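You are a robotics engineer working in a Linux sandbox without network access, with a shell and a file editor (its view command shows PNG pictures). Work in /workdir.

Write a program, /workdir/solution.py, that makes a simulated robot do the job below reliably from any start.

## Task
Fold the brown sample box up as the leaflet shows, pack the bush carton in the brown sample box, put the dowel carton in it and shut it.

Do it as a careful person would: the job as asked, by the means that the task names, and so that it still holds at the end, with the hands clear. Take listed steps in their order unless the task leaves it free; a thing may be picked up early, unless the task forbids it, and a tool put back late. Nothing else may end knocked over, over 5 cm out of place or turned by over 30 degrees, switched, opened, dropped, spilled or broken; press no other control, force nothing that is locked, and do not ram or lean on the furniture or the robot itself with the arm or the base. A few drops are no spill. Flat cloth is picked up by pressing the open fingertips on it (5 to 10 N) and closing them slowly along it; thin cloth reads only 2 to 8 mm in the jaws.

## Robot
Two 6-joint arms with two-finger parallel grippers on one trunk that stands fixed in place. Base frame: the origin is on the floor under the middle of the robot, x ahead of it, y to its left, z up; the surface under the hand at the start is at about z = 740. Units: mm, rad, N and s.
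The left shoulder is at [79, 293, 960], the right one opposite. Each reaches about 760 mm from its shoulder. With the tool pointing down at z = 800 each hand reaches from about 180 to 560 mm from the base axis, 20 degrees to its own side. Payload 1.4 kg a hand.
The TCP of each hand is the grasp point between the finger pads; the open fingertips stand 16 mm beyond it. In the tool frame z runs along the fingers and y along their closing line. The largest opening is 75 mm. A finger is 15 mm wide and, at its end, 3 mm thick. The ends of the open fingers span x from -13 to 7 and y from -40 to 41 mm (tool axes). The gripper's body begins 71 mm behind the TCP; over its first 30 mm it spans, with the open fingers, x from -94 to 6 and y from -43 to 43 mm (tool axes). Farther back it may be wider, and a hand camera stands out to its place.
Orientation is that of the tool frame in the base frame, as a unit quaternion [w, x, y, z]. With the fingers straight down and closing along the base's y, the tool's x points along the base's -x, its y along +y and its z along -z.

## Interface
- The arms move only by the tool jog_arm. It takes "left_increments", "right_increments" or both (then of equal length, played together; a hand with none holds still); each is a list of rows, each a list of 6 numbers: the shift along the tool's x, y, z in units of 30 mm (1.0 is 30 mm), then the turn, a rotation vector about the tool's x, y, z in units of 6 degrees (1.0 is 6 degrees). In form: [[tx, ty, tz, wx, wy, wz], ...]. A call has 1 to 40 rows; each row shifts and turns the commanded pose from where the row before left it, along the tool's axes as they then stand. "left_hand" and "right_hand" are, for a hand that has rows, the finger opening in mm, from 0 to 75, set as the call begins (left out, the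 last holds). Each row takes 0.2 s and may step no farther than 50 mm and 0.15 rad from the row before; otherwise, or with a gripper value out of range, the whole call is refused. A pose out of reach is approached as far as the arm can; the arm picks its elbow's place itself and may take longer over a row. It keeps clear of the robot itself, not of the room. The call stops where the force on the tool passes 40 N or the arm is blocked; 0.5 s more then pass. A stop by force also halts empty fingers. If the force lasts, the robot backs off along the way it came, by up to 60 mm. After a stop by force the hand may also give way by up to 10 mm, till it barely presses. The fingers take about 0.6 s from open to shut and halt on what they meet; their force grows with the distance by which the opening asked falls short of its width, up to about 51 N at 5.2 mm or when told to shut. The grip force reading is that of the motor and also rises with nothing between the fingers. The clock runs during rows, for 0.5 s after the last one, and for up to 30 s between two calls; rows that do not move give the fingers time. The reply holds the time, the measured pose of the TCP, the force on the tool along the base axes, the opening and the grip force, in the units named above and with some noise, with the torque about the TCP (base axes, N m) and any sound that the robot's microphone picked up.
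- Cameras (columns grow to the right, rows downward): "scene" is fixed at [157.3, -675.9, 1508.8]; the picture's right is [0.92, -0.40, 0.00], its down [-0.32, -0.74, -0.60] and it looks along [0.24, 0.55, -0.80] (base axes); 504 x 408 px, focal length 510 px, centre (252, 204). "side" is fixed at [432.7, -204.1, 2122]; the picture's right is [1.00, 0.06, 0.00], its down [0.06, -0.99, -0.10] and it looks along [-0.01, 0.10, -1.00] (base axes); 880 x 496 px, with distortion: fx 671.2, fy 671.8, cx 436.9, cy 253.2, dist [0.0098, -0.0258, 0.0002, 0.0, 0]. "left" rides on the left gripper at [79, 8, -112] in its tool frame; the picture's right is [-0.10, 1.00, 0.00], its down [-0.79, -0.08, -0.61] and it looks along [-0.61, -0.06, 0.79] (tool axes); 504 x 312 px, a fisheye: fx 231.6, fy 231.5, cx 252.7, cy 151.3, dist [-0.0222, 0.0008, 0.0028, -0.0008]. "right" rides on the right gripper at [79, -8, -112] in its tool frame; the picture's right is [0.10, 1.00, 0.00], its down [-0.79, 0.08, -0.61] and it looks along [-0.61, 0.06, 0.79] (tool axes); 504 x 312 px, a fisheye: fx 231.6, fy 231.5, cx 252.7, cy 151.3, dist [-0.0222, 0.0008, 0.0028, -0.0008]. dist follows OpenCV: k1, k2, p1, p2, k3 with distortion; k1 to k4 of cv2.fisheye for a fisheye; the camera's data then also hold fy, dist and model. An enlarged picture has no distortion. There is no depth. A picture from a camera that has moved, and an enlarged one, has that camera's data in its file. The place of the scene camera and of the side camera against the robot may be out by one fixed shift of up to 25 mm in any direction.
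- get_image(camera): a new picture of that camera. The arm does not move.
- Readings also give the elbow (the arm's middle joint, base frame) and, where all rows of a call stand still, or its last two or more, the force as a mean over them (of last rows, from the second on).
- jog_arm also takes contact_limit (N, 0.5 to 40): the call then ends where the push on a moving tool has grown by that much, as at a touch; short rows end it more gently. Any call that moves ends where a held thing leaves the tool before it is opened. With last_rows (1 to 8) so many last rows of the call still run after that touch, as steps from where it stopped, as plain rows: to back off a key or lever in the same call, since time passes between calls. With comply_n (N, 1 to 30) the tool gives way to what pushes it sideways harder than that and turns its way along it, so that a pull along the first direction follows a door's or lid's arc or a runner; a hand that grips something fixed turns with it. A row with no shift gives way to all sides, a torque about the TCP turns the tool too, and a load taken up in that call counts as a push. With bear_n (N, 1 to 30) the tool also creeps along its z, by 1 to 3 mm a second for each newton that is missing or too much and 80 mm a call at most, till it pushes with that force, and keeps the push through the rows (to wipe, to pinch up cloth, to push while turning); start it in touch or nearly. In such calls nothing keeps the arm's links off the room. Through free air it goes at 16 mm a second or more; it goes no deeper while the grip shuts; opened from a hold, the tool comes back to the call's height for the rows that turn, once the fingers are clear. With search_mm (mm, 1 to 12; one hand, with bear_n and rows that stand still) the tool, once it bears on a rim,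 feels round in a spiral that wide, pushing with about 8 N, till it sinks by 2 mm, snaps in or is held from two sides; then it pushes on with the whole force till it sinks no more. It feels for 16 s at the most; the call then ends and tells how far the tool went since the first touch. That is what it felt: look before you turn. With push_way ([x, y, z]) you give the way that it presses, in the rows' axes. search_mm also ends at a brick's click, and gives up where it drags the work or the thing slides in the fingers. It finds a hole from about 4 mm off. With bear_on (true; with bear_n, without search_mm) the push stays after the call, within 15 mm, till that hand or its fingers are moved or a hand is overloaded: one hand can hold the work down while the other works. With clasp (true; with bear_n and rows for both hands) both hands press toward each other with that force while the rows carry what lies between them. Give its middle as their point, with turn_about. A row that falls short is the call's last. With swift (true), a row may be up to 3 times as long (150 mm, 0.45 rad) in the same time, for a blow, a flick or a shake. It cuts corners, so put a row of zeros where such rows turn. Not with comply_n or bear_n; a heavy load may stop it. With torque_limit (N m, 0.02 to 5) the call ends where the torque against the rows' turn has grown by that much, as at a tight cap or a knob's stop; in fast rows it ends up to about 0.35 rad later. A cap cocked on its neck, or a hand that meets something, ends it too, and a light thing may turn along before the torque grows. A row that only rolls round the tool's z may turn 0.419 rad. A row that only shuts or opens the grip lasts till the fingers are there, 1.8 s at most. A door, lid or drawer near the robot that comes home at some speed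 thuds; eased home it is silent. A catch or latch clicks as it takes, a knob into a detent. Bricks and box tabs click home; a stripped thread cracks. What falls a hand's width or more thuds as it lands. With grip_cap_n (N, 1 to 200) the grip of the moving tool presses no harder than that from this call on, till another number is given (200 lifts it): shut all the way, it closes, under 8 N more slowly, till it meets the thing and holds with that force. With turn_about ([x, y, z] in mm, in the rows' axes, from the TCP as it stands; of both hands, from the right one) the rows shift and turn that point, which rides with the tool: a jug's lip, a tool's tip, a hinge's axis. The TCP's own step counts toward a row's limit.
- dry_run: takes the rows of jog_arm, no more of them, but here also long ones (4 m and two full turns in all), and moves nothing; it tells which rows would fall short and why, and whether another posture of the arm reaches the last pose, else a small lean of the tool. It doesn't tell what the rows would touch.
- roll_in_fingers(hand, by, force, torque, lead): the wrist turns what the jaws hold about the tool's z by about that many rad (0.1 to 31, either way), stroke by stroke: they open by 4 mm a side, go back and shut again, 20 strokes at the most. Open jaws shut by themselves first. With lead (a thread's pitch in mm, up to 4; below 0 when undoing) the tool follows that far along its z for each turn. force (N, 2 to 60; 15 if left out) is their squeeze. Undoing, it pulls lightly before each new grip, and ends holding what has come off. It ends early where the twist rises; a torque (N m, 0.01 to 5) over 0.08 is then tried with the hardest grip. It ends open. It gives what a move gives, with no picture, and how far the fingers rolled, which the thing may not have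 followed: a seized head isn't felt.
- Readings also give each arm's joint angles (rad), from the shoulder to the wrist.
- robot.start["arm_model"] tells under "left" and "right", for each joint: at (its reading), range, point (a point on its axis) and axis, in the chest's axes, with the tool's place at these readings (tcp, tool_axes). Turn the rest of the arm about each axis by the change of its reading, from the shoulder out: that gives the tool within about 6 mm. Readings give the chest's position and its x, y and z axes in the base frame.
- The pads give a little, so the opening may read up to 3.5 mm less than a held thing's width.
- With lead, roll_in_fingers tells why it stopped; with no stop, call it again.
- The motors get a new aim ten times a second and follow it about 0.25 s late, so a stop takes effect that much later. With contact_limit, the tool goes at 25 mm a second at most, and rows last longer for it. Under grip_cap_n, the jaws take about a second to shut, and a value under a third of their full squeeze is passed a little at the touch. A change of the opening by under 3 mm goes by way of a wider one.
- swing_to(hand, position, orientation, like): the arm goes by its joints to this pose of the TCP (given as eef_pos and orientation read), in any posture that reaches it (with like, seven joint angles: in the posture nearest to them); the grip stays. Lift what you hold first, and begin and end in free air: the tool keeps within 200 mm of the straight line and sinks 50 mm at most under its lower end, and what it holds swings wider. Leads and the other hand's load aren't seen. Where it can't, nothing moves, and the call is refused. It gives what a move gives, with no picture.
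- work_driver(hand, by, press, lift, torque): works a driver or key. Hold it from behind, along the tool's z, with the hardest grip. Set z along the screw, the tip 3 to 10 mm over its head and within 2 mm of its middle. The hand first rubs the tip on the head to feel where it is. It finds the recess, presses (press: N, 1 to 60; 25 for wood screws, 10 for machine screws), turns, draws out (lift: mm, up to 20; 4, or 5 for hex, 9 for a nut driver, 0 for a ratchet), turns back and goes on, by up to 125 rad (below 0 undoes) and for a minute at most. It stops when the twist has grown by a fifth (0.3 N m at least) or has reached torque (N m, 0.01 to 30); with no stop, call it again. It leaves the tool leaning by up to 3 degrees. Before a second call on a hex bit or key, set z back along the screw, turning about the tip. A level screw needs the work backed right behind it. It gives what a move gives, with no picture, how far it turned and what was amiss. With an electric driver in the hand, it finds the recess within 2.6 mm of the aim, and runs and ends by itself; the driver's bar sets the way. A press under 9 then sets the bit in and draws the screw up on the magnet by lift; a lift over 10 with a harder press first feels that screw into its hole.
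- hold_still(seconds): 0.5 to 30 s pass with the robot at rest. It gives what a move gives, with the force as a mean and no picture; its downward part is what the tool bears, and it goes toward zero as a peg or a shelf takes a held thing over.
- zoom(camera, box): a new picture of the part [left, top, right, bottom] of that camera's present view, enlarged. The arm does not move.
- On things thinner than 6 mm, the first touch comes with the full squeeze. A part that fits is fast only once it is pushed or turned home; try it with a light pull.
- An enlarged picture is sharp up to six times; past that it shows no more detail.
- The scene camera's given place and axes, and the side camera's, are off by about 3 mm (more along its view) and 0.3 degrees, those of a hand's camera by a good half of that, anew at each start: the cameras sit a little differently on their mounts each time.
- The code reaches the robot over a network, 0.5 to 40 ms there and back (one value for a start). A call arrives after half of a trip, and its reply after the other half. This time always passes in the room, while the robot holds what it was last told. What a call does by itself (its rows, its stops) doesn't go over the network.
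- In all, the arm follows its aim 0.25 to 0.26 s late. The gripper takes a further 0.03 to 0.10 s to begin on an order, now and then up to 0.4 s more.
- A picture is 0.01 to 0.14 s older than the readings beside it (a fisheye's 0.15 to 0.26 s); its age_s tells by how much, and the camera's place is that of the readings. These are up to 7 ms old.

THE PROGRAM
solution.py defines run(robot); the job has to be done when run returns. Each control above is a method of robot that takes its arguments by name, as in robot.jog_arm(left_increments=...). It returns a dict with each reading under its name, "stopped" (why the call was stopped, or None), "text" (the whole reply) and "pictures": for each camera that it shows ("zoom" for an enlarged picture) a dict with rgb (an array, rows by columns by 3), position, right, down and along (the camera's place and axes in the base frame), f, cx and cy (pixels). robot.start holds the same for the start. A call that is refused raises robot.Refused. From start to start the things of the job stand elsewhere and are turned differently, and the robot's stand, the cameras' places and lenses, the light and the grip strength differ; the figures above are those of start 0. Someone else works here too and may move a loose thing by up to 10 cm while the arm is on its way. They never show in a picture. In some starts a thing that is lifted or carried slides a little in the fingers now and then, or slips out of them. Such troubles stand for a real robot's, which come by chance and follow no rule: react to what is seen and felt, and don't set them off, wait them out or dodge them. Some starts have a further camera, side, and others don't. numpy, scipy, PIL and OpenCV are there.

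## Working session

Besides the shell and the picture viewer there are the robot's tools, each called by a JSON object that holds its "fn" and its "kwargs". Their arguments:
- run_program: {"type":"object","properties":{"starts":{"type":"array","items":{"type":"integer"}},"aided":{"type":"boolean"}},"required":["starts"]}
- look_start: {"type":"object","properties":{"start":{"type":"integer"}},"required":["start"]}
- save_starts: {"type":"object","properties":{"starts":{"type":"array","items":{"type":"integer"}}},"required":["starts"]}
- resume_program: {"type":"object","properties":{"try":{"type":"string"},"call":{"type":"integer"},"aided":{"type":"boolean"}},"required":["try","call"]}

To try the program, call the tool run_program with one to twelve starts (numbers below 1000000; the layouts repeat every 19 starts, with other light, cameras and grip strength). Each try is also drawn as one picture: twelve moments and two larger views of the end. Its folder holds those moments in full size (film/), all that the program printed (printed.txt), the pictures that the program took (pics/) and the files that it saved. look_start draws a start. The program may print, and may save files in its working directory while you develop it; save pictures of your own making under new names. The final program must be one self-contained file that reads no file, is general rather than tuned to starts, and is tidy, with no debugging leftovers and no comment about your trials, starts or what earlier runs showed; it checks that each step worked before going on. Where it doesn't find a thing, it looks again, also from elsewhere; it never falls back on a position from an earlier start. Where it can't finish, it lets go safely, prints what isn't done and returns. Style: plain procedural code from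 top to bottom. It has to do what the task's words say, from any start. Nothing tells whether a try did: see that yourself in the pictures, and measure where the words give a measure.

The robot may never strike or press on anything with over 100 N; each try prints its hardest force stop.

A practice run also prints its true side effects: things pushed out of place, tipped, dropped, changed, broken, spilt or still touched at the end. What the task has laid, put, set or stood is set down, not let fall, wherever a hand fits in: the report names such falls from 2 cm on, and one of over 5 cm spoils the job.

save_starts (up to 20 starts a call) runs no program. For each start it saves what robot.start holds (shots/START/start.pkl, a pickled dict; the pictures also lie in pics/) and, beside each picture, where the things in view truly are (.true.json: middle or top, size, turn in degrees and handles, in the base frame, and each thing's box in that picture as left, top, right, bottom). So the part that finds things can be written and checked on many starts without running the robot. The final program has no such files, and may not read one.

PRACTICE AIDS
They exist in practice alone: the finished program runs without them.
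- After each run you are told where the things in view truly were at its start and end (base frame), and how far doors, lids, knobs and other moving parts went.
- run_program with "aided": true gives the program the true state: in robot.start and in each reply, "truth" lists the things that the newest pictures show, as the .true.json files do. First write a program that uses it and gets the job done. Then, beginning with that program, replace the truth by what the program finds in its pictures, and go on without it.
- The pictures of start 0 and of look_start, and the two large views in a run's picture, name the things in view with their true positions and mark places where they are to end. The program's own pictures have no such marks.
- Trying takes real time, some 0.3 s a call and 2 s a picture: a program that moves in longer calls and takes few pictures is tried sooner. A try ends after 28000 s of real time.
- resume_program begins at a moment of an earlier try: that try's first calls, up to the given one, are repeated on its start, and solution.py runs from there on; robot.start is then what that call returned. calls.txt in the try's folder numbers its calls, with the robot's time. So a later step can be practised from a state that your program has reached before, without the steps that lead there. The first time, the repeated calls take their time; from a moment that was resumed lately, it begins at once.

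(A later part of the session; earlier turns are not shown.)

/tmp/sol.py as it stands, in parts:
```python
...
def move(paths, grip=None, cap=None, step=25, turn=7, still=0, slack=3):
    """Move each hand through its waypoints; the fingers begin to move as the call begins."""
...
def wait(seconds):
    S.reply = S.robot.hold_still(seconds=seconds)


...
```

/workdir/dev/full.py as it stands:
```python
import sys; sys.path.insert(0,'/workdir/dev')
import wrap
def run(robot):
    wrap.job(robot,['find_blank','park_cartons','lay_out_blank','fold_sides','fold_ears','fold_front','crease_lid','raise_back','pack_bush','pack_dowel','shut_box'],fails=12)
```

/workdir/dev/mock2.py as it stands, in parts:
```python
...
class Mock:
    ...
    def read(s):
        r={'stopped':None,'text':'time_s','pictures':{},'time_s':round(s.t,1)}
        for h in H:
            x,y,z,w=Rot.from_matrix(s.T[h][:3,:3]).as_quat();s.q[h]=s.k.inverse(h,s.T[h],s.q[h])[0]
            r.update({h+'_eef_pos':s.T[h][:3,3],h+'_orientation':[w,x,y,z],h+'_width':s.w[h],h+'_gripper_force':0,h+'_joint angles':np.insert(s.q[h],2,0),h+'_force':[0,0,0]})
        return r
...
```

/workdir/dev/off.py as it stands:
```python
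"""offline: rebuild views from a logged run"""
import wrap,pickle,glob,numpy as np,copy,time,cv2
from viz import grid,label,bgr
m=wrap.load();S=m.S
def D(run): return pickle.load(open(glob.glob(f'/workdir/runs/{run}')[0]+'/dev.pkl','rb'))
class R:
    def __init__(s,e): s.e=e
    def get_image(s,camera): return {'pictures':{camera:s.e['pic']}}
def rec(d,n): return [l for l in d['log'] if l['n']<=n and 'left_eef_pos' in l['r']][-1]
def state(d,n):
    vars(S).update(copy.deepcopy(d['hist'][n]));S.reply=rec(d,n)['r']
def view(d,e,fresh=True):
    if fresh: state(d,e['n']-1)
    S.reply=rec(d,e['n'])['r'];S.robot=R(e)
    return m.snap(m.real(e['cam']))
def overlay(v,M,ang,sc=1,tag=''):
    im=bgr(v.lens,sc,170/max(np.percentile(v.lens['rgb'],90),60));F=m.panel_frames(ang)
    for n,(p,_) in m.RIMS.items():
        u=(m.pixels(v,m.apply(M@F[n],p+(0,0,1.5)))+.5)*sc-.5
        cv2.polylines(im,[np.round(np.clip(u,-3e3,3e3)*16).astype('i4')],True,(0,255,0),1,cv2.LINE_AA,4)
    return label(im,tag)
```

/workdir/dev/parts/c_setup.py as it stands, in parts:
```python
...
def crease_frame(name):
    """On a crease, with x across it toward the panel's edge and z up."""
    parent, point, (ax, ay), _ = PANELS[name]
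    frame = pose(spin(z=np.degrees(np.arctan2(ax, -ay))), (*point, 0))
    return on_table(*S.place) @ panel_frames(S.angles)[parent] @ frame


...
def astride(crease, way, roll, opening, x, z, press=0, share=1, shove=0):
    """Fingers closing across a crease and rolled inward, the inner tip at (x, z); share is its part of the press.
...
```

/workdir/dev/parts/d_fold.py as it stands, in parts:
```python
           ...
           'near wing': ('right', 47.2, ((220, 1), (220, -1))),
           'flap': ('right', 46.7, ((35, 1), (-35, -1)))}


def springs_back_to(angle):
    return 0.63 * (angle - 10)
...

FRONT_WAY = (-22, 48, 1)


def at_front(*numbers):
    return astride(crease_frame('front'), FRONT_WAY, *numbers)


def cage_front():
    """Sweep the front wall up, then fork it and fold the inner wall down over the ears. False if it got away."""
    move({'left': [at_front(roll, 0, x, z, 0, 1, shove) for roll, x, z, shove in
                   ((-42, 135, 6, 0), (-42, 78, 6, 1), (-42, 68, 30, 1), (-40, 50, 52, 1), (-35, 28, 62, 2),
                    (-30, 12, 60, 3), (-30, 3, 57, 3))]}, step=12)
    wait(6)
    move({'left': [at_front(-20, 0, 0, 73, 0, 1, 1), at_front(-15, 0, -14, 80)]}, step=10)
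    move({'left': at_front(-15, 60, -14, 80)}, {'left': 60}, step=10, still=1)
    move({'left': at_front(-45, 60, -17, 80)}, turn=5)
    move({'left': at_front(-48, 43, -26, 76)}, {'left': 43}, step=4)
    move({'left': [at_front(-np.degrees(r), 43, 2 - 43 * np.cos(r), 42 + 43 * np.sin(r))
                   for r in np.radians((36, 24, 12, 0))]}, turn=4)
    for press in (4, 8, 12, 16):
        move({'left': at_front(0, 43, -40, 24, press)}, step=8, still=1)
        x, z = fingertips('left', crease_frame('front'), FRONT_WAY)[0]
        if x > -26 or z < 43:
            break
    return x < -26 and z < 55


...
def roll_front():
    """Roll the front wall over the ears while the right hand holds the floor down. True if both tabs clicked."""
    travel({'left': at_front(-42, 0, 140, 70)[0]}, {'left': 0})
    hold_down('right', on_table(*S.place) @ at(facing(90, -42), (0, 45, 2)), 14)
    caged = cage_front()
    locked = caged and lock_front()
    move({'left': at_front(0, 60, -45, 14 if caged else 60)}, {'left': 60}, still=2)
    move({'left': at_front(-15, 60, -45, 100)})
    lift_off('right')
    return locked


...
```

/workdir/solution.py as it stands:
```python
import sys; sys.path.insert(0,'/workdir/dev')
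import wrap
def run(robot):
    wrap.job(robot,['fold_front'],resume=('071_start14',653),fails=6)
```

```bash
cd /workdir/dev; python3 tr.py 072_start14 654 704 | cut -c1-160
```

```text
654 travel l [  55 -218   73] w0 G36 F5 nfear:79 ffear:80 nbear:89 fbear:90 inne:46 [369 -25 176]  
655 travel r [ 4 47 70] w0 G37 F2 nside:83 fside:82   
656 hold_down r [ 2 46  4] w0 G37 F17    
657 cage_front l [ 59 -78  69] w0 G36 F5 nside:81 nfear:82 fron:55 top:10 inne:93   
658 cage_front    
659 cage_front l [ 58 -70  86] w0 G36 F10 top:7 inne:82   
660 cage_front l [ 59 -64  84][  59 -122   69] w60 G0 F2 nfear:79 fron:33 top:4 inne:67   
661 cage_front l [ 57 -70  92][  59 -115   51] w60 G0 F7 fron:38 top:8 inne:90   
662 cage_front l [ 57 -58  96][ 59 -87  64] w43 G0 F7 nside:79 fside:80 nfear:84 ffear:84 fron:67 top:9 inne:93   
663 cage_front l [ 61 -50  60][ 61 -93  62] w44 G1 F7 nfear:81 ffear:81 fron:57 inne:91   
664 cage_front l [ 62 -67  41][  60 -111   46] w44 G3 F10 nside:81 nfear:73 fron:34 inne:105   
665 roll_front l [ 61 -45  62][  61 -105   65] w60 G1 F3 nside:77 nfear:78 fron:51 top:4 inne:69   
666 roll_front l [ 58 -35 102][ 58 -94  88] w60 G1 F2 nfear:79 inne:68   
667 lift_off r [ 0 45 68] w0 G37 F3 fron:40 top:2 inne:64 [368 -43 178]  
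668 travel r [ 54 362 229] w0 G37 F2 inne:62 [368 -46 178]  
669 travel l [  38 -110  106][ -37 -111  105] w75 G0 F4 fron:34 inne:56   
671 travel l [  54 -218   74] w0 G37 F1    
672 travel r [-5 47 74] w0 G38 F2    
673 hold_down r [ 1 48  4] w0 G38 F19    
674 cage_front l [ 57 -74  70] w0 G37 F6 fside:78 nfear:88 ffear:88 fron:84 inne:63   
675 cage_front    
676 cage_front l [ 57 -66  86] w0 G38 F5 nfear:85 ffear:86 fron:75   
677 cage_front l [ 57 -62  86][  58 -119   71] w60 G0 F2 nfear:82 ffear:82 fron:63 top:4 inne:82   
678 cage_front l [ 56 -62  86][  56 -104   44] w60 G0 F3 inne:80   
679 cage_front l [ 56 -57  82][ 57 -87  50] w43 G1 F4 nfear:87 ffear:87 fron:80 inne:67   
680 cage_front l [ 58 -39  67][ 58 -82  66] w43 G0 F7 nfear:93 ffear:91 fron:91 inne:84   
681 cage_front l [ 57 -38  62][ 58 -81  61] w43 G0 F15 inne:87   
682 cage_front l [ 57 -38  59][ 57 -81  58] w43 G0 F16 nside:79 top:6 inne:91   
683 cage_front l [ 57 -39  55][ 57 -81  54] w42 G0 F20 inne:95   
684 cage_front l [ 57 -40  51][ 57 -82  50] w42 G0 F22 nside:81 fside:80 nfear:92 top:10 inne:100   
685 lock_front l [ 58 -55  51][ 58 -76  49] w22 G53 F15 fside:82 nfear:90 top:8 inne:114   
686 lock_front l [ 58 -43  42][ 59 -76  41] w33 G2 F10 nside:83 top:12   
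687 lock_front l [ 59 -55  43][ 59 -76  42] w21 G43 F13 fside:84 ffear:90 top:23 inne:118   
688 lock_front l [ 56 -45  29][ 56 -76  28] w31 G7 F8 nside:86 inne:121   
689 lock_front l [ 56 -67  27][ 56 -76  27] w8 G36 F11 nside:87 fside:87 top:55 inne:123   
690 lock_front l [ 58 -68  28][ 58 -76  28] w8 G35 F5 top:58 inne:122   
691 lock_front l [ 60 -68  26][ 60 -77  26] w8 G37 F21 top:59   
692 lock_front l [ 59 -68  26][ 59 -76  26] w8 G36 F21 inne:120   
693 lock_front l [ 61 -68  25][ 62 -78  24] w10 G16 F21    
694 lock_front l [ 60 -67  24][ 61 -77  25] w10 G18 F22 top:69 inne:111   
695 lock_front l [ 61 -68  24][ 61 -78  23] w10 G16 F21    
696 lock_front l [ 60 -68  24][ 60 -77  23] w9 G12 F21 top:71 inne:109   
697 lock_front l [ 60 -66  23][ 60 -82  22] w16 G0 F20 top:79 inne:100   
698 lock_front l [ 59 -66  22][ 59 -82  23] w16 G0 F2    
699 roll_front l [ 56 -31  20][ 56 -91  20] w60 G0 F3    
700 roll_front l [ 55 -31 101][ 55 -89  86] w60 G0 F6    
701 lift_off r [ 1 46 69] w0 G37 F3    
702 travel r [ 70 339 230] w0 G37 F3    
703 travel l [  38 -110  104][ -37 -111  103] w75 G0 F1    
```

```bash
cd /workdir/dev; python3 - <<'E'
p='parts/d_fold.py';s=open(p).read()
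a=s.index("FRONT_WAY = (");b=s.index("    move({'left': [at_front(-20, 0, 0, 73")
s=s[:a]+'''def at_front(*numbers):
    return astride(crease_frame('front'), FRONT_WAY, *numbers)


def sweep_front():
    """Raise the front wall: first by the inner wall that stands up at its end, then from underneath."""
    def sweep(*spots):
        move({'left': [at_front(roll, 0, x, z, 0, 1, shove) for roll, x, z, shove in spots]}, step=12)
    sweep((-42, 135, 6, 0), (-42, 78, 6, 1), (-42, 68, 30, 1), (-40, 50, 52, 1), (-38, 33, 58, 1.5))
    wait(4)
    sweep((-42, 70, 50, 0), (-42, 90, 25, 0), (-42, 85, 7, 0), (-42, 60, 7, 0), (-42, 46, 24, 1), (-40, 31, 38, 1),
          (-34, 14, 43, 1.5), (-28, 2, 43, 2))
    wait(6)


def cage_front():
    """Fork the front wall and fold the inner wall down over the ears. False if it got away."""
'''+s[b:]
s=s.replace("""    move({'left': [at_front(-20, 0, 0, 73, 0, 1, 1), at_front(-15, 0, -14, 80)]}, step=10)""","""    move({'left': [at_front(-24, 0, 3, 60, 0, 1, 1), at_front(-20, 0, 0, 73, 0, 1, 1), at_front(-15, 0, -14, 80)]}, step=10)""")
s=s.replace("""    caged = cage_front()""","""    sweep_front()
    caged = cage_front()""")
s=s.replace("""           'flap': ('right', 46.7, ((35, 1), (-35, -1)))}
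""","""           'flap': ('right', 46.7, ((35, 1), (-35, -1)))}
# The left hand's way across the front wall's crease; the lean lets the gripper's body bear on the wall.
FRONT_WAY = (-22, 48, 1)
""")
open(p,'w').write(s)
E
python3 mock3.py 14 fold_front '(369,-25,177)' "{'near side':85,'far side':84,'inner':47}" | head -5; python3 mock3.py 14 fold_front '(350,-10,180)' "{'near side':85,'far side':84,'inner':47}" | head -5
```

```text
14 fold_front True t 102 calls 47 [369. -25. 177.]
14 fold_front True t 102 calls 47 [350. -10. 180.]
```

{"fn": "resume_program", "kwargs": {"try": "071_start14", "call": 653, "aided": true}}

```text
start 14: the program ran to its end; ended at 1125 s after 34 calls; force stops 0; side effects: none; picture: runs/073_start14/film.png
truly, at the start (base frame, mm): brown sample box middle [411.0, -92.0, 741.0], turned -162.0 degrees; bush carton middle [638.0, 313.0, 748.0], turned -8.0 degrees; brown sample box inside top [412.0, -94.0, 743.0], turned -162.0 degrees; dowel carton middle [485.0, 258.0, 748.0], turned 49.0 degrees; brown sample box right lid wing middle [374.0, -322.0, 741.0], turned to 0.0 degrees (shut 90.0, open 0.0); brown sample box lid flap middle [505.0, -375.0, 741.0], turned to 0.0 degrees (shut 90.0, open 0.0); brown sample box lid middle [475.0, -285.0, 741.0], turned to 0.0 degrees (shut 90.0, open 0.0); brown sample box right back ear middle [330.0, -227.0, 741.0], turned to 0.0 degrees (shut 90.0, open 0.0); brown sample box back wall middle [444.0, -191.0, 741.0], turned to -0.0 degrees (shut 90.0, open 0.0); brown sample box left lid wing middle [579.0, -254.0, 741.0], turned to 0.0 degrees (shut 90.0, open 0.0); brown sample box right side middle [298.0, -130.0, 741.0], turned to -0.0 degrees (shut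 90.0, open 0.0); brown sample box left back ear middle [556.0, -152.0, 741.0], turned to 0.0 degrees (shut 90.0, open 0.0)
truly, at the end (base frame, mm): brown sample box middle [369.0, -25.0, 741.0], turned 176.0 degrees; bush carton middle [494.0, 309.0, 748.0], turned -8.0 degrees; brown sample box inside top [369.0, -27.0, 743.0], turned 176.0 degrees; dowel carton middle [309.0, 248.0, 748.0], turned 1.0 degrees; brown sample box wall top middle [375.0, 48.0, 797.0], turned to 81.6 degrees (shut 90.0, open 0.0); brown sample box front wall middle [375.0, 52.0, 769.0], turned to 89.5 degrees (shut 90.0, open 0.0); brown sample box inner wall middle [375.0, 45.0, 770.0], turned to 97.5 degrees (shut 90.0, open 0.0); brown sample box left front ear middle [437.0, 44.0, 770.0], turned to 89.6 degrees (shut 90.0, open 0.0); brown sample box right side middle [278.0, -18.0, 769.0], turned to 88.9 degrees (shut 90.0, open 0.0); brown sample box left side middle [461.0, -32.0, 769.0], turned to 88.9 degrees (shut 90.0, open 0.0); brown sample box right back ear middle [301.0, -94.0, 770.0], turned to 89.0 degrees (shut 90.0, open 0.0); brown sample box left back ear middle [426.0, -102.0, 770.0], turned to 90.5 degrees (shut 90.0, open 0.0); brown sample box back wall middle [362.0, -129.0, 742.0], turned to 0.0 degrees (shut 90.0, open 0.0); brown sample box lid flap middle [347.0, -322.0, 742.0], turned to 0.1 degrees (shut 90.0, open 0.0); brown sample box right lid wing middle [246.0, -223.0, 742.0], turned to 0.1 degrees (shut 90.0, open 0.0); brown sample box lid middle [354.0, -228.0, 742.0], turned to -0.0 degrees (shut 90.0, open 0.0)
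truly, parts that move: brown sample box right lid wing turns from 90 (shut) to 0 (open) degrees: 0 at the start, 0 to 0.1 on the way, 0.1 at the end; brown sample box lid flap turns from 90 (shut) to 0 (open) degrees: 0 at the start, 0 to 0.1 on the way, 0.1 at the end; brown sample box lid turns from 90 (shut) to 0 (open) degrees: 0 at the start, -0.2 to 0.3 on the way, -0 at the end; brown sample box right back ear turns from 90 (shut) to 0 (open) degrees: 0 at the start, 0 to 89.1 on the way, 89 at the end; brown sample box back wall turns from 90 (shut) to 0 (open) degrees: -0 at the start, -0.4 to 0.2 on the way, 0 at the end; brown sample box left lid wing turns from 90 (shut) to 0 (open) degrees: 0 at the start, 0 to 0.2 on the way, 0.2 at the end; brown sample box right side turns from 90 (shut) to 0 (open) degrees: -0 at the start, -0 to 88.9 on the way, 88.9 at the end; brown sample box left back ear turns from 90 (shut) to 0 (open) degrees: 0 at the start, 0 to 90.5 on the way, 90.5 at the end
  [680] ['roll_front', 'lock_front'] heard: click, click
== fold_front True call 687 t1125 [369 -25 176]
wall 51 near side:89 far side:89 near front ear:90 far front ear:90 near back ear:89 far back ear:90 front:90 top:82 inner:98 back:0 near wing:0 flap:0
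```

```bash
cd /workdir/dev; python3 tr.py 073_start14 657 680 | cut -c1-140; cp full.py ../solution.py
```

```text
657 sweep l [  59 -118   56] w0 G41 F3 fron:22 top:10 inne:89 [369 -25 176]  
658 sweep_front    
659 sweep l [ 58 -79  63] w0 G42 F7 nside:80 fside:80 nfear:89 ffear:89 fron:89 top:2 inne:51   
660 sweep_front fron:90   
661 cage_front l [ 58 -67  86] w0 G41 F4 nfear:87 ffear:87 fron:80 inne:53   
662 cage_front l [ 57 -61  88][  57 -119   72] w60 G0 F2 nfear:85 ffear:85 fron:70 top:5 inne:73   
663 cage_front l [ 57 -61  87][  57 -104   45] w60 G0 F5 fron:72 inne:69   
664 cage_front l [ 57 -56  83][ 58 -86  51] w43 G1 F3 nfear:88 ffear:88 fron:81 inne:63   
665 cage_front l [ 60 -37  59][ 60 -81  58] w43 G0 F8 nfear:92 ffear:92 fron:91 top:9 inne:92   
666 cage_front l [ 59 -38  54][ 59 -81  54] w43 G0 F10 inne:96   
667 cage_front l [ 59 -38  51][ 59 -81  50] w43 G0 F13 top:11 inne:99   
668 cage_front l [ 59 -38  47][ 59 -81  47] w43 G0 F17 nside:81 top:13 inne:103   
669 cage_front l [ 58 -33  38][ 58 -77  37] w43 G2 F18 fside:82 top:16 inne:106   
670 lock_front l [ 59 -53  38][ 59 -76  37] w23 G53 F10 nside:84 fside:84 nfear:90 ffear:90 top:27 inne:115   
671 lock_front l [ 59 -44  29][ 60 -76  28] w33 G1 F7 top:24 inne:117   
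672 lock_front l [ 60 -67  27][ 60 -76  27] w9 G44 F10 nside:87 fside:87 top:53 inne:124   
673 lock_front l [ 60 -67  28][ 60 -76  28] w9 G13 F2 top:56 inne:122   
674 lock_front l [ 62 -67  24][ 62 -76  24] w9 G11 F20 top:60 inne:119   
675 lock_front l [ 62 -67  23][ 62 -76  24] w9 G13 F21 top:65 inne:115   
676 lock_front l [ 63 -67  23][ 63 -77  22] w10 G15 F21    
677 lock_front l [ 61 -67  22][ 61 -77  23] w10 G18 F22 top:73 inne:107   
678 lock_front l [ 62 -68  22][ 62 -78  21] w10 G15 F20    
679 lock_front l [ 61 -68  22][ 61 -77  22] w9 G13 F20    
680 lock_front l [ 61 -66  20][ 61 -82  20] w16 G0 F19 nside:89 fside:89 top:82 inne:97   
```

{"fn": "run_program", "kwargs": {"starts": [15,17,18,0,1,2,3,5], "aided": true}}

```text
start 15: the program ran to its end; ended at 1212 s after 681 calls; force stops 0; side effects: none; picture: runs/074_start15/film.png
truly, at the start (base frame, mm): brown sample box middle [425.0, -182.0, 741.0], turned -12.0 degrees; bush carton middle [401.0, 164.0, 748.0], turned 53.0 degrees; brown sample box inside top [425.0, -181.0, 743.0], turned -12.0 degrees; dowel carton middle [608.0, 138.0, 748.0], turned -26.0 degrees; brown sample box left side middle [308.0, -158.0, 741.0], turned to -0.0 degrees (shut 90.0, open 0.0); brown sample box left front ear middle [287.0, -258.0, 741.0], turned to -0.0 degrees (shut 90.0, open 0.0); brown sample box left back ear middle [330.0, -57.0, 741.0], turned to 0.0 degrees (shut 90.0, open 0.0); brown sample box front wall middle [403.0, -284.0, 741.0], turned to -0.0 degrees (shut 90.0, open 0.0); brown sample box wall top middle [397.0, -314.0, 741.0], turned to -0.0 degrees (shut 90.0, open 0.0); brown sample box back wall middle [446.0, -80.0, 741.0], turned to -0.0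 degrees (shut 90.0, open 0.0); brown sample box inner wall middle [391.0, -344.0, 741.0], turned to -0.0 degrees (shut 90.0, open 0.0); brown sample box left lid wing middle [362.0, 42.0, 741.0], turned to 0.0 degrees (shut 90.0, open 0.0); brown sample box right side middle [541.0, -207.0, 741.0], turned to -0.0 degrees (shut 90.0, open 0.0); brown sample box lid middle [467.0, 17.0, 741.0], turned to 0.0 degrees (shut 90.0, open 0.0); brown sample box right front ear middle [520.0, -307.0, 741.0], turned to -0.0 degrees (shut 90.0, open 0.0); brown sample box right back ear middle [562.0, -107.0, 741.0], turned to 0.0 degrees (shut 90.0, open 0.0)
truly, at the end (base frame, mm): brown sample box middle [378.0, 10.0, 741.0], turned 3.0 degrees; bush carton middle [413.0, 7.0, 751.0], turned 93.0 degrees; brown sample box inside top [377.0, 12.0, 743.0], turned 3.0 degrees; dowel carton middle [344.0, 4.0, 751.0], turned -87.0 degrees; brown sample box wall top middle [381.0, -63.0, 797.0], turned to 80.9 degrees (shut 90.0, open 0.0); brown sample box front wall middle [381.0, -66.0, 769.0], turned to 89.6 degrees (shut 90.0, open 0.0); brown sample box inner wall middle [381.0, -59.0, 770.0], turned to 98.2 degrees (shut 90.0, open 0.0); brown sample box lid flap middle [381.0, -56.0, 767.0], turned to 87.5 degrees (shut 90.0, open 0.0); brown sample box left front ear middle [319.0, -66.0, 769.0], turned to 89.6 degrees (shut 90.0, open 0.0); brown sample box right front ear middle [443.0, -60.0, 769.0], turned to 89.6 degrees (shut 90.0, open 0.0); brown sample box lid middle [377.0, 15.0, 793.0], turned to 92.7 degrees (shut 90.0, open 0.0); brown sample box left lid wing middle [290.0, 9.0, 772.0], turned to 88.1 degrees (shut 90.0, open 0.0); brown sample box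 right lid wing middle [465.0, 17.0, 772.0], turned to 88.1 degrees (shut 90.0, open 0.0); brown sample box left side middle [286.0, 6.0, 769.0], turned to 89.5 degrees (shut 90.0, open 0.0); brown sample box right side middle [469.0, 15.0, 769.0], turned to 89.5 degrees (shut 90.0, open 0.0); brown sample box back wall middle [374.0, 87.0, 769.0], turned to 90.0 degrees (shut 90.0, open 0.0)
truly, parts that move: brown sample box left side turns from 90 (shut) to 0 (open) degrees: -0 at the start, -0 to 141.7 on the way, 89.5 at the end; brown sample box left front ear turns from 90 (shut) to 0 (open) degrees: -0 at the start, -11.4 to 137.7 on the way, 89.6 at the end; brown sample box left back ear turns from 90 (shut) to 0 (open) degrees: 0 at the start, -11.6 to 153.4 on the way, 89.6 at the end; brown sample box front wall turns from 90 (shut) to 0 (open) degrees: -0 at the start, -0.9 to 93.7 on the way, 89.6 at the end; brown sample box wall top turns from 90 (shut) to 0 (open) degrees: -0 at the start, -0.5 to 82.2 on the way, 80.9 at the end; brown sample box back wall turns from 90 (shut) to 0 (open) degrees: -0 at the start, -1.4 to 90.4 on the way, 90 at the end; brown sample box inner wall turns from 90 (shut) to 0 (open) degrees: -0 at the start, -0.1 to 122.8 on the way, 98.2 at the end; brown sample box left lid wing turns from 90 (shut) to 0 (open) degrees: 0 at the start, 0 to 146.6 on the way, 88.1 at the end
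== find_blank True call 12 t9 [425 182 192]
== park_cartons True call 61 t93 [425 182 192]
== lay_out_blank True call 91 t136 [348 -26 179]
== fold_sides True call 228 t354 [389 -26 174]
== fold_ears True call 335 t570 [365 -22 177]
  [387] ['roll_front', 'lock_front'] heard: click, click
== fold_front True call 394 t714 [369 -24 176]
== crease_lid True call 591 t1040 [378  -9 177]
== raise_back True call 619 t1105 [378  -9 177]
== pack_bush True call 634 t1127 [378  -9 177]
== pack_dowel True call 649 t1149 [378  -9 177]
== shut_box True call 681 t1212 [378 -10 177]
wall 908 far side:90 near side:90 far front ear:90 near front ear:90 front:90 top:81 inner:98 back:90 lid:93 far wing:88 near wing:88 flap:88

start 17: the program ran to its end; ended at 1468 s after 849 calls; force stops 2, the hardest at 40 N; side effects: none; picture: runs/074_start17/film.png
truly, at the start (base frame, mm): brown sample box middle [346.0, -152.0, 741.0], turned -156.0 degrees; bush carton middle [570.0, 213.0, 748.0], turned -19.0 degrees; brown sample box inside top [346.0, -153.0, 743.0], turned -156.0 degrees; dowel carton middle [610.0, 92.0, 748.0], turned -178.0 degrees; brown sample box right side middle [237.0, -200.0, 741.0], turned to -0.0 degrees (shut 90.0, open 0.0); brown sample box front wall middle [303.0, -56.0, 741.0], turned to -0.0 degrees (shut 90.0, open 0.0); brown sample box back wall middle [388.0, -247.0, 741.0], turned to -0.0 degrees (shut 90.0, open 0.0); brown sample box right front ear middle [195.0, -106.0, 741.0], turned to -0.0 degrees (shut 90.0, open 0.0); brown sample box right back ear middle [279.0, -294.0, 741.0], turned to 0.0 degrees (shut 90.0, open 0.0); brown sample box wall top middle [291.0, -28.0, 741.0], turned to -0.0 degrees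 (shut 90.0, open 0.0); brown sample box left side middle [455.0, -103.0, 741.0], turned to -0.0 degrees (shut 90.0, open 0.0); brown sample box inner wall middle [279.0, 0.0, 741.0], turned to -0.0 degrees (shut 90.0, open 0.0); brown sample box left front ear middle [413.0, -9.0, 741.0], turned to -0.0 degrees (shut 90.0, open 0.0); brown sample box left back ear middle [496.0, -197.0, 741.0], turned to 0.0 degrees (shut 90.0, open 0.0); brown sample box lid middle [428.0, -337.0, 741.0], turned to 0.0 degrees (shut 90.0, open 0.0); brown sample box right lid wing middle [331.0, -384.0, 741.0], turned to 0.0 degrees (shut 90.0, open 0.0)
truly, at the end (base frame, mm): brown sample box middle [378.0, -23.0, 741.0], turned 176.0 degrees; bush carton middle [413.0, -20.0, 751.0], turned -94.0 degrees; brown sample box inside top [378.0, -25.0, 743.0], turned 176.0 degrees; dowel carton middle [343.0, -16.0, 751.0], turned 86.0 degrees; brown sample box wall top middle [383.0, 50.0, 797.0], turned to 80.5 degrees (shut 90.0, open 0.0); brown sample box front wall middle [383.0, 54.0, 769.0], turned to 89.6 degrees (shut 90.0, open 0.0); brown sample box inner wall middle [382.0, 47.0, 771.0], turned to 98.7 degrees (shut 90.0, open 0.0); brown sample box lid flap middle [382.0, 43.0, 767.0], turned to 87.0 degrees (shut 90.0, open 0.0); brown sample box right front ear middle [320.0, 54.0, 769.0], turned to 89.6 degrees (shut 90.0, open 0.0); brown sample box left front ear middle [445.0, 46.0, 769.0], turned to 89.6 degrees (shut 90.0, open 0.0); brown sample box lid middle [377.0, -28.0, 793.0], turned to 93.1 degrees (shut 90.0, open 0.0); brown sample box right lid wing middle [290.0, -20.0, 772.0], turned to 88.1 degrees (shut 90.0, open 0.0); brown sample box right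 side middle [286.0, -17.0, 769.0], turned to 89.6 degrees (shut 90.0, open 0.0); brown sample box left lid wing middle [465.0, -32.0, 772.0], turned to 88.1 degrees (shut 90.0, open 0.0); brown sample box left side middle [469.0, -29.0, 769.0], turned to 89.6 degrees (shut 90.0, open 0.0); brown sample box back wall middle [373.0, -100.0, 769.0], turned to 89.5 degrees (shut 90.0, open 0.0)
truly, parts that move: brown sample box right side turns from 90 (shut) to 0 (open) degrees: -0 at the start, -0 to 138.4 on the way, 89.6 at the end; brown sample box front wall turns from 90 (shut) to 0 (open) degrees: -0 at the start, -0.5 to 93.1 on the way, 89.6 at the end; brown sample box back wall turns from 90 (shut) to 0 (open) degrees: -0 at the start, -2.6 to 90.4 on the way, 89.5 at the end; brown sample box right front ear turns from 90 (shut) to 0 (open) degrees: -0 at the start, -5.4 to 136.1 on the way, 89.6 at the end; brown sample box right back ear turns from 90 (shut) to 0 (open) degrees: 0 at the start, -5.5 to 149.1 on the way, 89.6 at the end; brown sample box wall top turns from 90 (shut) to 0 (open) degrees: -0 at the start, -0.5 to 81.9 on the way, 80.5 at the end; brown sample box left side turns from 90 (shut) to 0 (open) degrees: -0 at the start, -0 to 141.5 on the way, 89.6 at the end; brown sample box inner wall turns from 90 (shut) to 0 (open) degrees: -0 at the start, -0.1 to 122.7 on the way, 98.7 at the end
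== find_blank True call 12 t9 [ 346 -152  204]
== park_cartons True call 50 t64 [ 346 -152  204]
== lay_out_blank True call 80 t105 [336 -57 184]
  [140] ['attempt', 'lift'] stopped in row 2 (right hand): the force on the tool passed its limit at 40 N (the readings are from after the stop); the commanded pose is now the measured one
lift: stopped in row 2 (right hand): the force on the tool passed its limit at 40 N (the readings are from after the stop); the commanded pose is now the measured one
== fold_sides True call 294 t465 [405 -33 174]
== fold_ears True call 399 t682 [366 -32 177]
  [450] ['roll_front', 'lock_front'] heard: click, click
== fold_front True call 457 t823 [370 -37 176]
  [488] ['attempt', 'lift'] stopped in row 4 (right hand): the arm was blocked (hand on something outside); the commanded pose is now the measured one
lift: stopped in row 4 (right hand): the arm was blocked (hand on something outside); the commanded pose is now the measured one
  [526] ['attempt', 'lift'] stopped in row 2 (right hand): the force on the tool passed its limit at 40 N (the readings are from after the stop); the commanded pose is now the measured one
lift: stopped in row 2 (right hand): the force on the tool passed its limit at 40 N (the readings are from after the stop); the commanded pose is now the measured one
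== crease_lid True call 759 t1302 [377 -17 177]
== raise_back True call 787 t1367 [378 -17 177]
== pack_bush True call 802 t1387 [378 -17 177]
== pack_dowel True call 817 t1408 [378 -17 177]
== shut_box True call 849 t1468 [378 -23 176]
wall 1065 near side:90 far side:90 near front ear:90 far front ear:90 front:90 top:80 inner:99 back:90 lid:93 near wing:88 far wing:88 flap:87

start 18: the program ran to its end; ended at 1589 s after 969 calls; force stops 1, the hardest at 40 N; side effects: none; picture: runs/074_start18/film.png
truly, at the start (base frame, mm): brown sample box middle [310.0, -222.0, 741.0], turned 174.0 degrees; bush carton middle [609.0, 148.0, 748.0], turned -31.0 degrees; brown sample box inside top [310.0, -224.0, 743.0], turned 174.0 degrees; dowel carton middle [449.0, 108.0, 748.0], turned 160.0 degrees; brown sample box front wall middle [320.0, -119.0, 741.0], turned to -0.0 degrees (shut 90.0, open 0.0); brown sample box left side middle [429.0, -234.0, 741.0], turned to -0.0 degrees (shut 90.0, open 0.0); brown sample box wall top middle [323.0, -88.0, 741.0], turned to -0.0 degrees (shut 90.0, open 0.0); brown sample box left front ear middle [439.0, -132.0, 741.0], turned to -0.0 degrees (shut 90.0, open 0.0); brown sample box back wall middle [300.0, -326.0, 741.0], turned to -0.0 degrees (shut 90.0, open 0.0); brown sample box right side middle [192.0, -211.0, 741.0], turned to -0.0 degrees (shut 90.0, open 0.0); brown sample box inner wall middle [326.0, -58.0, 741.0], turned to -0.0 degrees (shut 90.0, open 0.0); brown sample box left back ear middle [419.0, -336.0, 741.0], turned to 0.0 degrees (shut 90.0, open 0.0); brown sample box right front ear middle [202.0, -109.0, 741.0], turned to -0.0 degrees (shut 90.0, open 0.0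); brown sample box right back ear middle [182.0, -313.0, 741.0], turned to 0.0 degrees (shut 90.0, open 0.0); brown sample box lid middle [291.0, -425.0, 741.0], turned to 0.0 degrees (shut 90.0, open 0.0); brown sample box left lid wing middle [398.0, -439.0, 741.0], turned to 0.0 degrees (shut 90.0, open 0.0)
truly, at the end (base frame, mm): brown sample box middle [268.0, 422.0, 74.0], turned -140.0 degrees; bush carton middle [271.0, 453.0, 23.0], turned -157.0 degrees; dowel carton middle [232.0, 476.0, 8.0], turned -44.0 degrees
truly, parts that move: brown sample box front wall turns from 90 (shut) to 0 (open) degrees: -0 at the start, -0.7 to 92.9 on the way, 89.6 at the end; brown sample box left side turns from 90 (shut) to 0 (open) degrees: -0 at the start, -0 to 142.3 on the way, 88.6 at the end; brown sample box wall top turns from 90 (shut) to 0 (open) degrees: -0 at the start, -0.8 to 80.3 on the way, 78 at the end; brown sample box left front ear turns from 90 (shut) to 0 (open) degrees: -0 at the start, -12.7 to 138.3 on the way, 89.6 at the end; brown sample box back wall turns from 90 (shut) to 0 (open) degrees: -0 at the start, -1.1 to 90.5 on the way, 12.6 at the end; brown sample box right side turns from 90 (shut) to 0 (open) degrees: -0 at the start, -0 to 140 on the way, 88.5 at the end; brown sample box inner wall turns from 90 (shut) to 0 (open) degrees: -0 at the start, -0 to 124.8 on the way, 101.1 at the end; brown sample box left back ear turns from 90 (shut) to 0 (open) degrees: 0 at the start, -12.9 to 150.9 on the way, 88.9 at the end
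== find_blank True call 12 t8 [ 310 -222  175]
== park_cartons True call 41 t49 [ 310 -222  175]
== lay_out_blank True call 80 t110 [341 -46 180]
  [135] ['attempt', 'lift'] stopped in row 2 (right hand): the force on the tool passed its limit at 40 N (the readings are from after the stop); the commanded pose is now the measured one
lift: stopped in row 2 (right hand): the force on the tool passed its limit at 40 N (the readings are from after the stop); the commanded pose is now the measured one
== fold_sides True call 223 t330 [392 -28 176]
== fold_ears True call 328 t537 [370 -27 174]
  [387] ['roll_front', 'lock_front'] heard: click, click
== fold_front True call 394 t689 [372 -27 176]
== crease_lid True call 739 t1229 [374 -11 178]
== raise_back True call 767 t1293 [374 -11 178]
== pack_bush True call 782 t1312 [374 -11 178]
== pack_dowel True call 797 t1332 [374 -11 178]
tuck_lid: the flap does not go in
tuck_lid: the box is not where it should be
  [849] ['attempt', 'carry'] heard: thud, thud
overlook: the box is not to be seen
see_box: the box is not to be seen
see_box: the box is not to be seen
see_box: the box is not to be seen
see_box: the box is not to be seen
see_box: the box is not to be seen
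see_box: the box is not to be seen
== shut_box False call 969 t1589 
wall 1174

start 0: the program ran to its end; ended at 1484 s after 911 calls; force stops 0; side effects: sb bushes on the floor; sb dowels on the floor; picture: runs/074_start0/film.png
truly, at the start (base frame, mm): brown sample box middle [389.0, -144.0, 741.0], turned -175.0 degrees; bush carton middle [468.0, 199.0, 748.0], turned 18.0 degrees; brown sample box inside top [389.0, -146.0, 743.0], turned -175.0 degrees; dowel carton middle [366.0, 298.0, 748.0], turned -1.0 degrees; brown sample box inner wall middle [376.0, 21.0, 741.0], turned to -0.0 degrees (shut 90.0, open 0.0); brown sample box wall top middle [378.0, -10.0, 741.0], turned to -0.0 degrees (shut 90.0, open 0.0); brown sample box right side middle [270.0, -154.0, 741.0], turned to -0.0 degrees (shut 90.0, open 0.0); brown sample box right front ear middle [262.0, -52.0, 741.0], turned to -0.0 degrees (shut 90.0, open 0.0); brown sample box front wall middle [381.0, -40.0, 741.0], turned to -0.0 degrees (shut 90.0, open 0.0); brown sample box right back ear middle [279.0, -256.0, 741.0], turned to 0.0 degrees (shut 90.0, open 0.0); brown sample box left front ear middle [499.0, -32.0, 741.0], turned to -0.0 degrees (shut 90.0, open 0.0); brown sample box back wall middle [398.0, -248.0, 741.0], turned to -0.0 degrees (shut 90.0, open 0.0); brown sample box left side middle [508.0, -135.0, 741.0], turned to -0.0 degrees (shut 90.0, open 0.0); brown sample box right lid wing middle [298.0, -359.0, 741.0], turned to 0.0 degrees (shut 90.0, open 0.0); brown sample box lid middle [406.0, -347.0, 741.0], turned to 0.0 degrees (shut 90.0, open 0.0); brown sample box left back ear middle [516.0, -237.0, 741.0], turned to 0.0 degrees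 (shut 90.0, open 0.0)
truly, at the end (base frame, mm): brown sample box middle [252.0, 479.0, 71.0], turned 161.0 degrees; bush carton middle [254.0, 465.0, 8.0], turned -109.0 degrees; box leaflet middle [678.0, -158.0, 873.0], turned -88.0 degrees
truly, parts that move: brown sample box inner wall turns from 90 (shut) to 0 (open) degrees: -0 at the start, -0 to 129.7 on the way, 101.6 at the end; brown sample box wall top turns from 90 (shut) to 0 (open) degrees: -0 at the start, -0.3 to 79.4 on the way, 77.5 at the end; brown sample box right side turns from 90 (shut) to 0 (open) degrees: -0 at the start, -0 to 142.9 on the way, 88.6 at the end; brown sample box right front ear turns from 90 (shut) to 0 (open) degrees: -0 at the start, -14.1 to 137.1 on the way, 89.6 at the end; brown sample box front wall turns from 90 (shut) to 0 (open) degrees: -0 at the start, -0.2 to 92 on the way, 89.6 at the end; brown sample box right back ear turns from 90 (shut) to 0 (open) degrees: 0 at the start, -14.3 to 152.2 on the way, 89.8 at the end; brown sample box left front ear turns from 90 (shut) to 0 (open) degrees: -0 at the start, -13 to 137.9 on the way, 89.6 at the end; brown sample box back wall turns from 90 (shut) to 0 (open) degrees: -0 at the start, -4.9 to 90.4 on the way, -4.9 at the end
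== find_blank True call 12 t8 [ 389 -144  185]
== park_cartons True call 22 t24 [ 389 -144  185]
== lay_out_blank True call 52 t63 [338 -42 180]
== fold_sides True call 202 t296 [421 -25 172]
== fold_ears True call 308 t510 [373 -30 176]
  [342] ['roll_front', 'lock_front'] heard: click, click
== fold_front True call 349 t603 [372 -30 177]
== crease_lid True call 640 t1069 [379 -13 178]
== raise_back True call 668 t1133 [379 -14 177]
== pack_bush True call 683 t1152 [379 -14 177]
== pack_dowel True call 698 t1173 [379 -14 177]
tuck_lid: the flap does not go in
tuck_lid: the flap does not go in
tuck_lid: the flap does not go in
tuck_lid: the flap does not go in
see_box: the box is not to be seen
see_box: the box is not to be seen
  [865] ['overlook', 'travel'] heard: thud, thud
see_box: the box is not to be seen
see_box: the box is not to be seen
see_box: the box is not to be seen
== shut_box False call 911 t1484 
wall 1125

start 1: the program ran to its end; ended at 1375 s after 767 calls; force stops 1, the hardest at 40 N; side effects: none; picture: runs/074_start1/film.png
truly, at the start (base frame, mm): brown sample box middle [443.0, -338.0, 741.0], turned 164.0 degrees; bush carton middle [623.0, 146.0, 748.0], turned -106.0 degrees; brown sample box inside top [443.0, -340.0, 743.0], turned 164.0 degrees; dowel carton middle [435.0, 76.0, 748.0], turned -172.0 degrees; brown sample box right lid wing middle [282.0, -506.0, 741.0], turned to 0.0 degrees (shut 90.0, open 0.0); brown sample box right back ear middle [300.0, -403.0, 741.0], turned to 0.0 degrees (shut 90.0, open 0.0); brown sample box lid middle [387.0, -533.0, 741.0], turned to 0.0 degrees (shut 90.0, open 0.0); brown sample box lid flap middle [360.0, -624.0, 741.0], turned to 0.0 degrees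 (shut 90.0, open 0.0); brown sample box back wall middle [414.0, -438.0, 741.0], turned to -0.0 degrees (shut 90.0, open 0.0); brown sample box right side middle [329.0, -305.0, 741.0], turned to -0.0 degrees (shut 90.0, open 0.0); brown sample box left lid wing middle [489.0, -566.0, 741.0], turned to 0.0 degrees (shut 90.0, open 0.0); brown sample box left back ear middle [529.0, -470.0, 741.0], turned to 0.0 degrees (shut 90.0, open 0.0); brown sample box right front ear middle [357.0, -206.0, 741.0], turned to -0.0 degrees (shut 90.0, open 0.0); brown sample box left side middle [558.0, -371.0, 741.0], turned to -0.0 degrees (shut 90.0, open 0.0)
truly, at the end (base frame, mm): brown sample box middle [377.0, -13.0, 741.0], turned 177.0 degrees; bush carton middle [411.0, -12.0, 751.0], turned 87.0 degrees; brown sample box inside top [377.0, -14.0, 743.0], turned 177.0 degrees; dowel carton middle [342.0, -5.0, 751.0], turned 87.0 degrees; brown sample box wall top middle [381.0, 61.0, 797.0], turned to 80.4 degrees (shut 90.0, open 0.0); brown sample box front wall middle [381.0, 64.0, 769.0], turned to 89.6 degrees (shut 90.0, open 0.0); brown sample box inner wall middle [381.0, 57.0, 771.0], turned to 98.8 degrees (shut 90.0, open 0.0); brown sample box lid flap middle [381.0, 53.0, 767.0], turned to 87.2 degrees (shut 90.0, open 0.0); brown sample box right front ear middle [319.0, 64.0, 769.0], turned to 89.6 degrees (shut 90.0, open 0.0); brown sample box left front ear middle [443.0, 58.0, 769.0], turned to 89.6 degrees (shut 90.0, open 0.0); brown sample box lid middle [377.0, -18.0, 793.0], turned to 92.9 degrees (shut 90.0, open 0.0); brown sample box right lid wing middle [290.0, -11.0, 772.0], turned to 90.2 degrees (shut 90.0, open 0.0); brown sample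 box right side middle [286.0, -8.0, 769.0], turned to 89.6 degrees (shut 90.0, open 0.0); brown sample box left lid wing middle [465.0, -20.0, 772.0], turned to 88.1 degrees (shut 90.0, open 0.0); brown sample box left side middle [469.0, -17.0, 769.0], turned to 89.6 degrees (shut 90.0, open 0.0); brown sample box back wall middle [373.0, -89.0, 769.0], turned to 89.5 degrees (shut 90.0, open 0.0)
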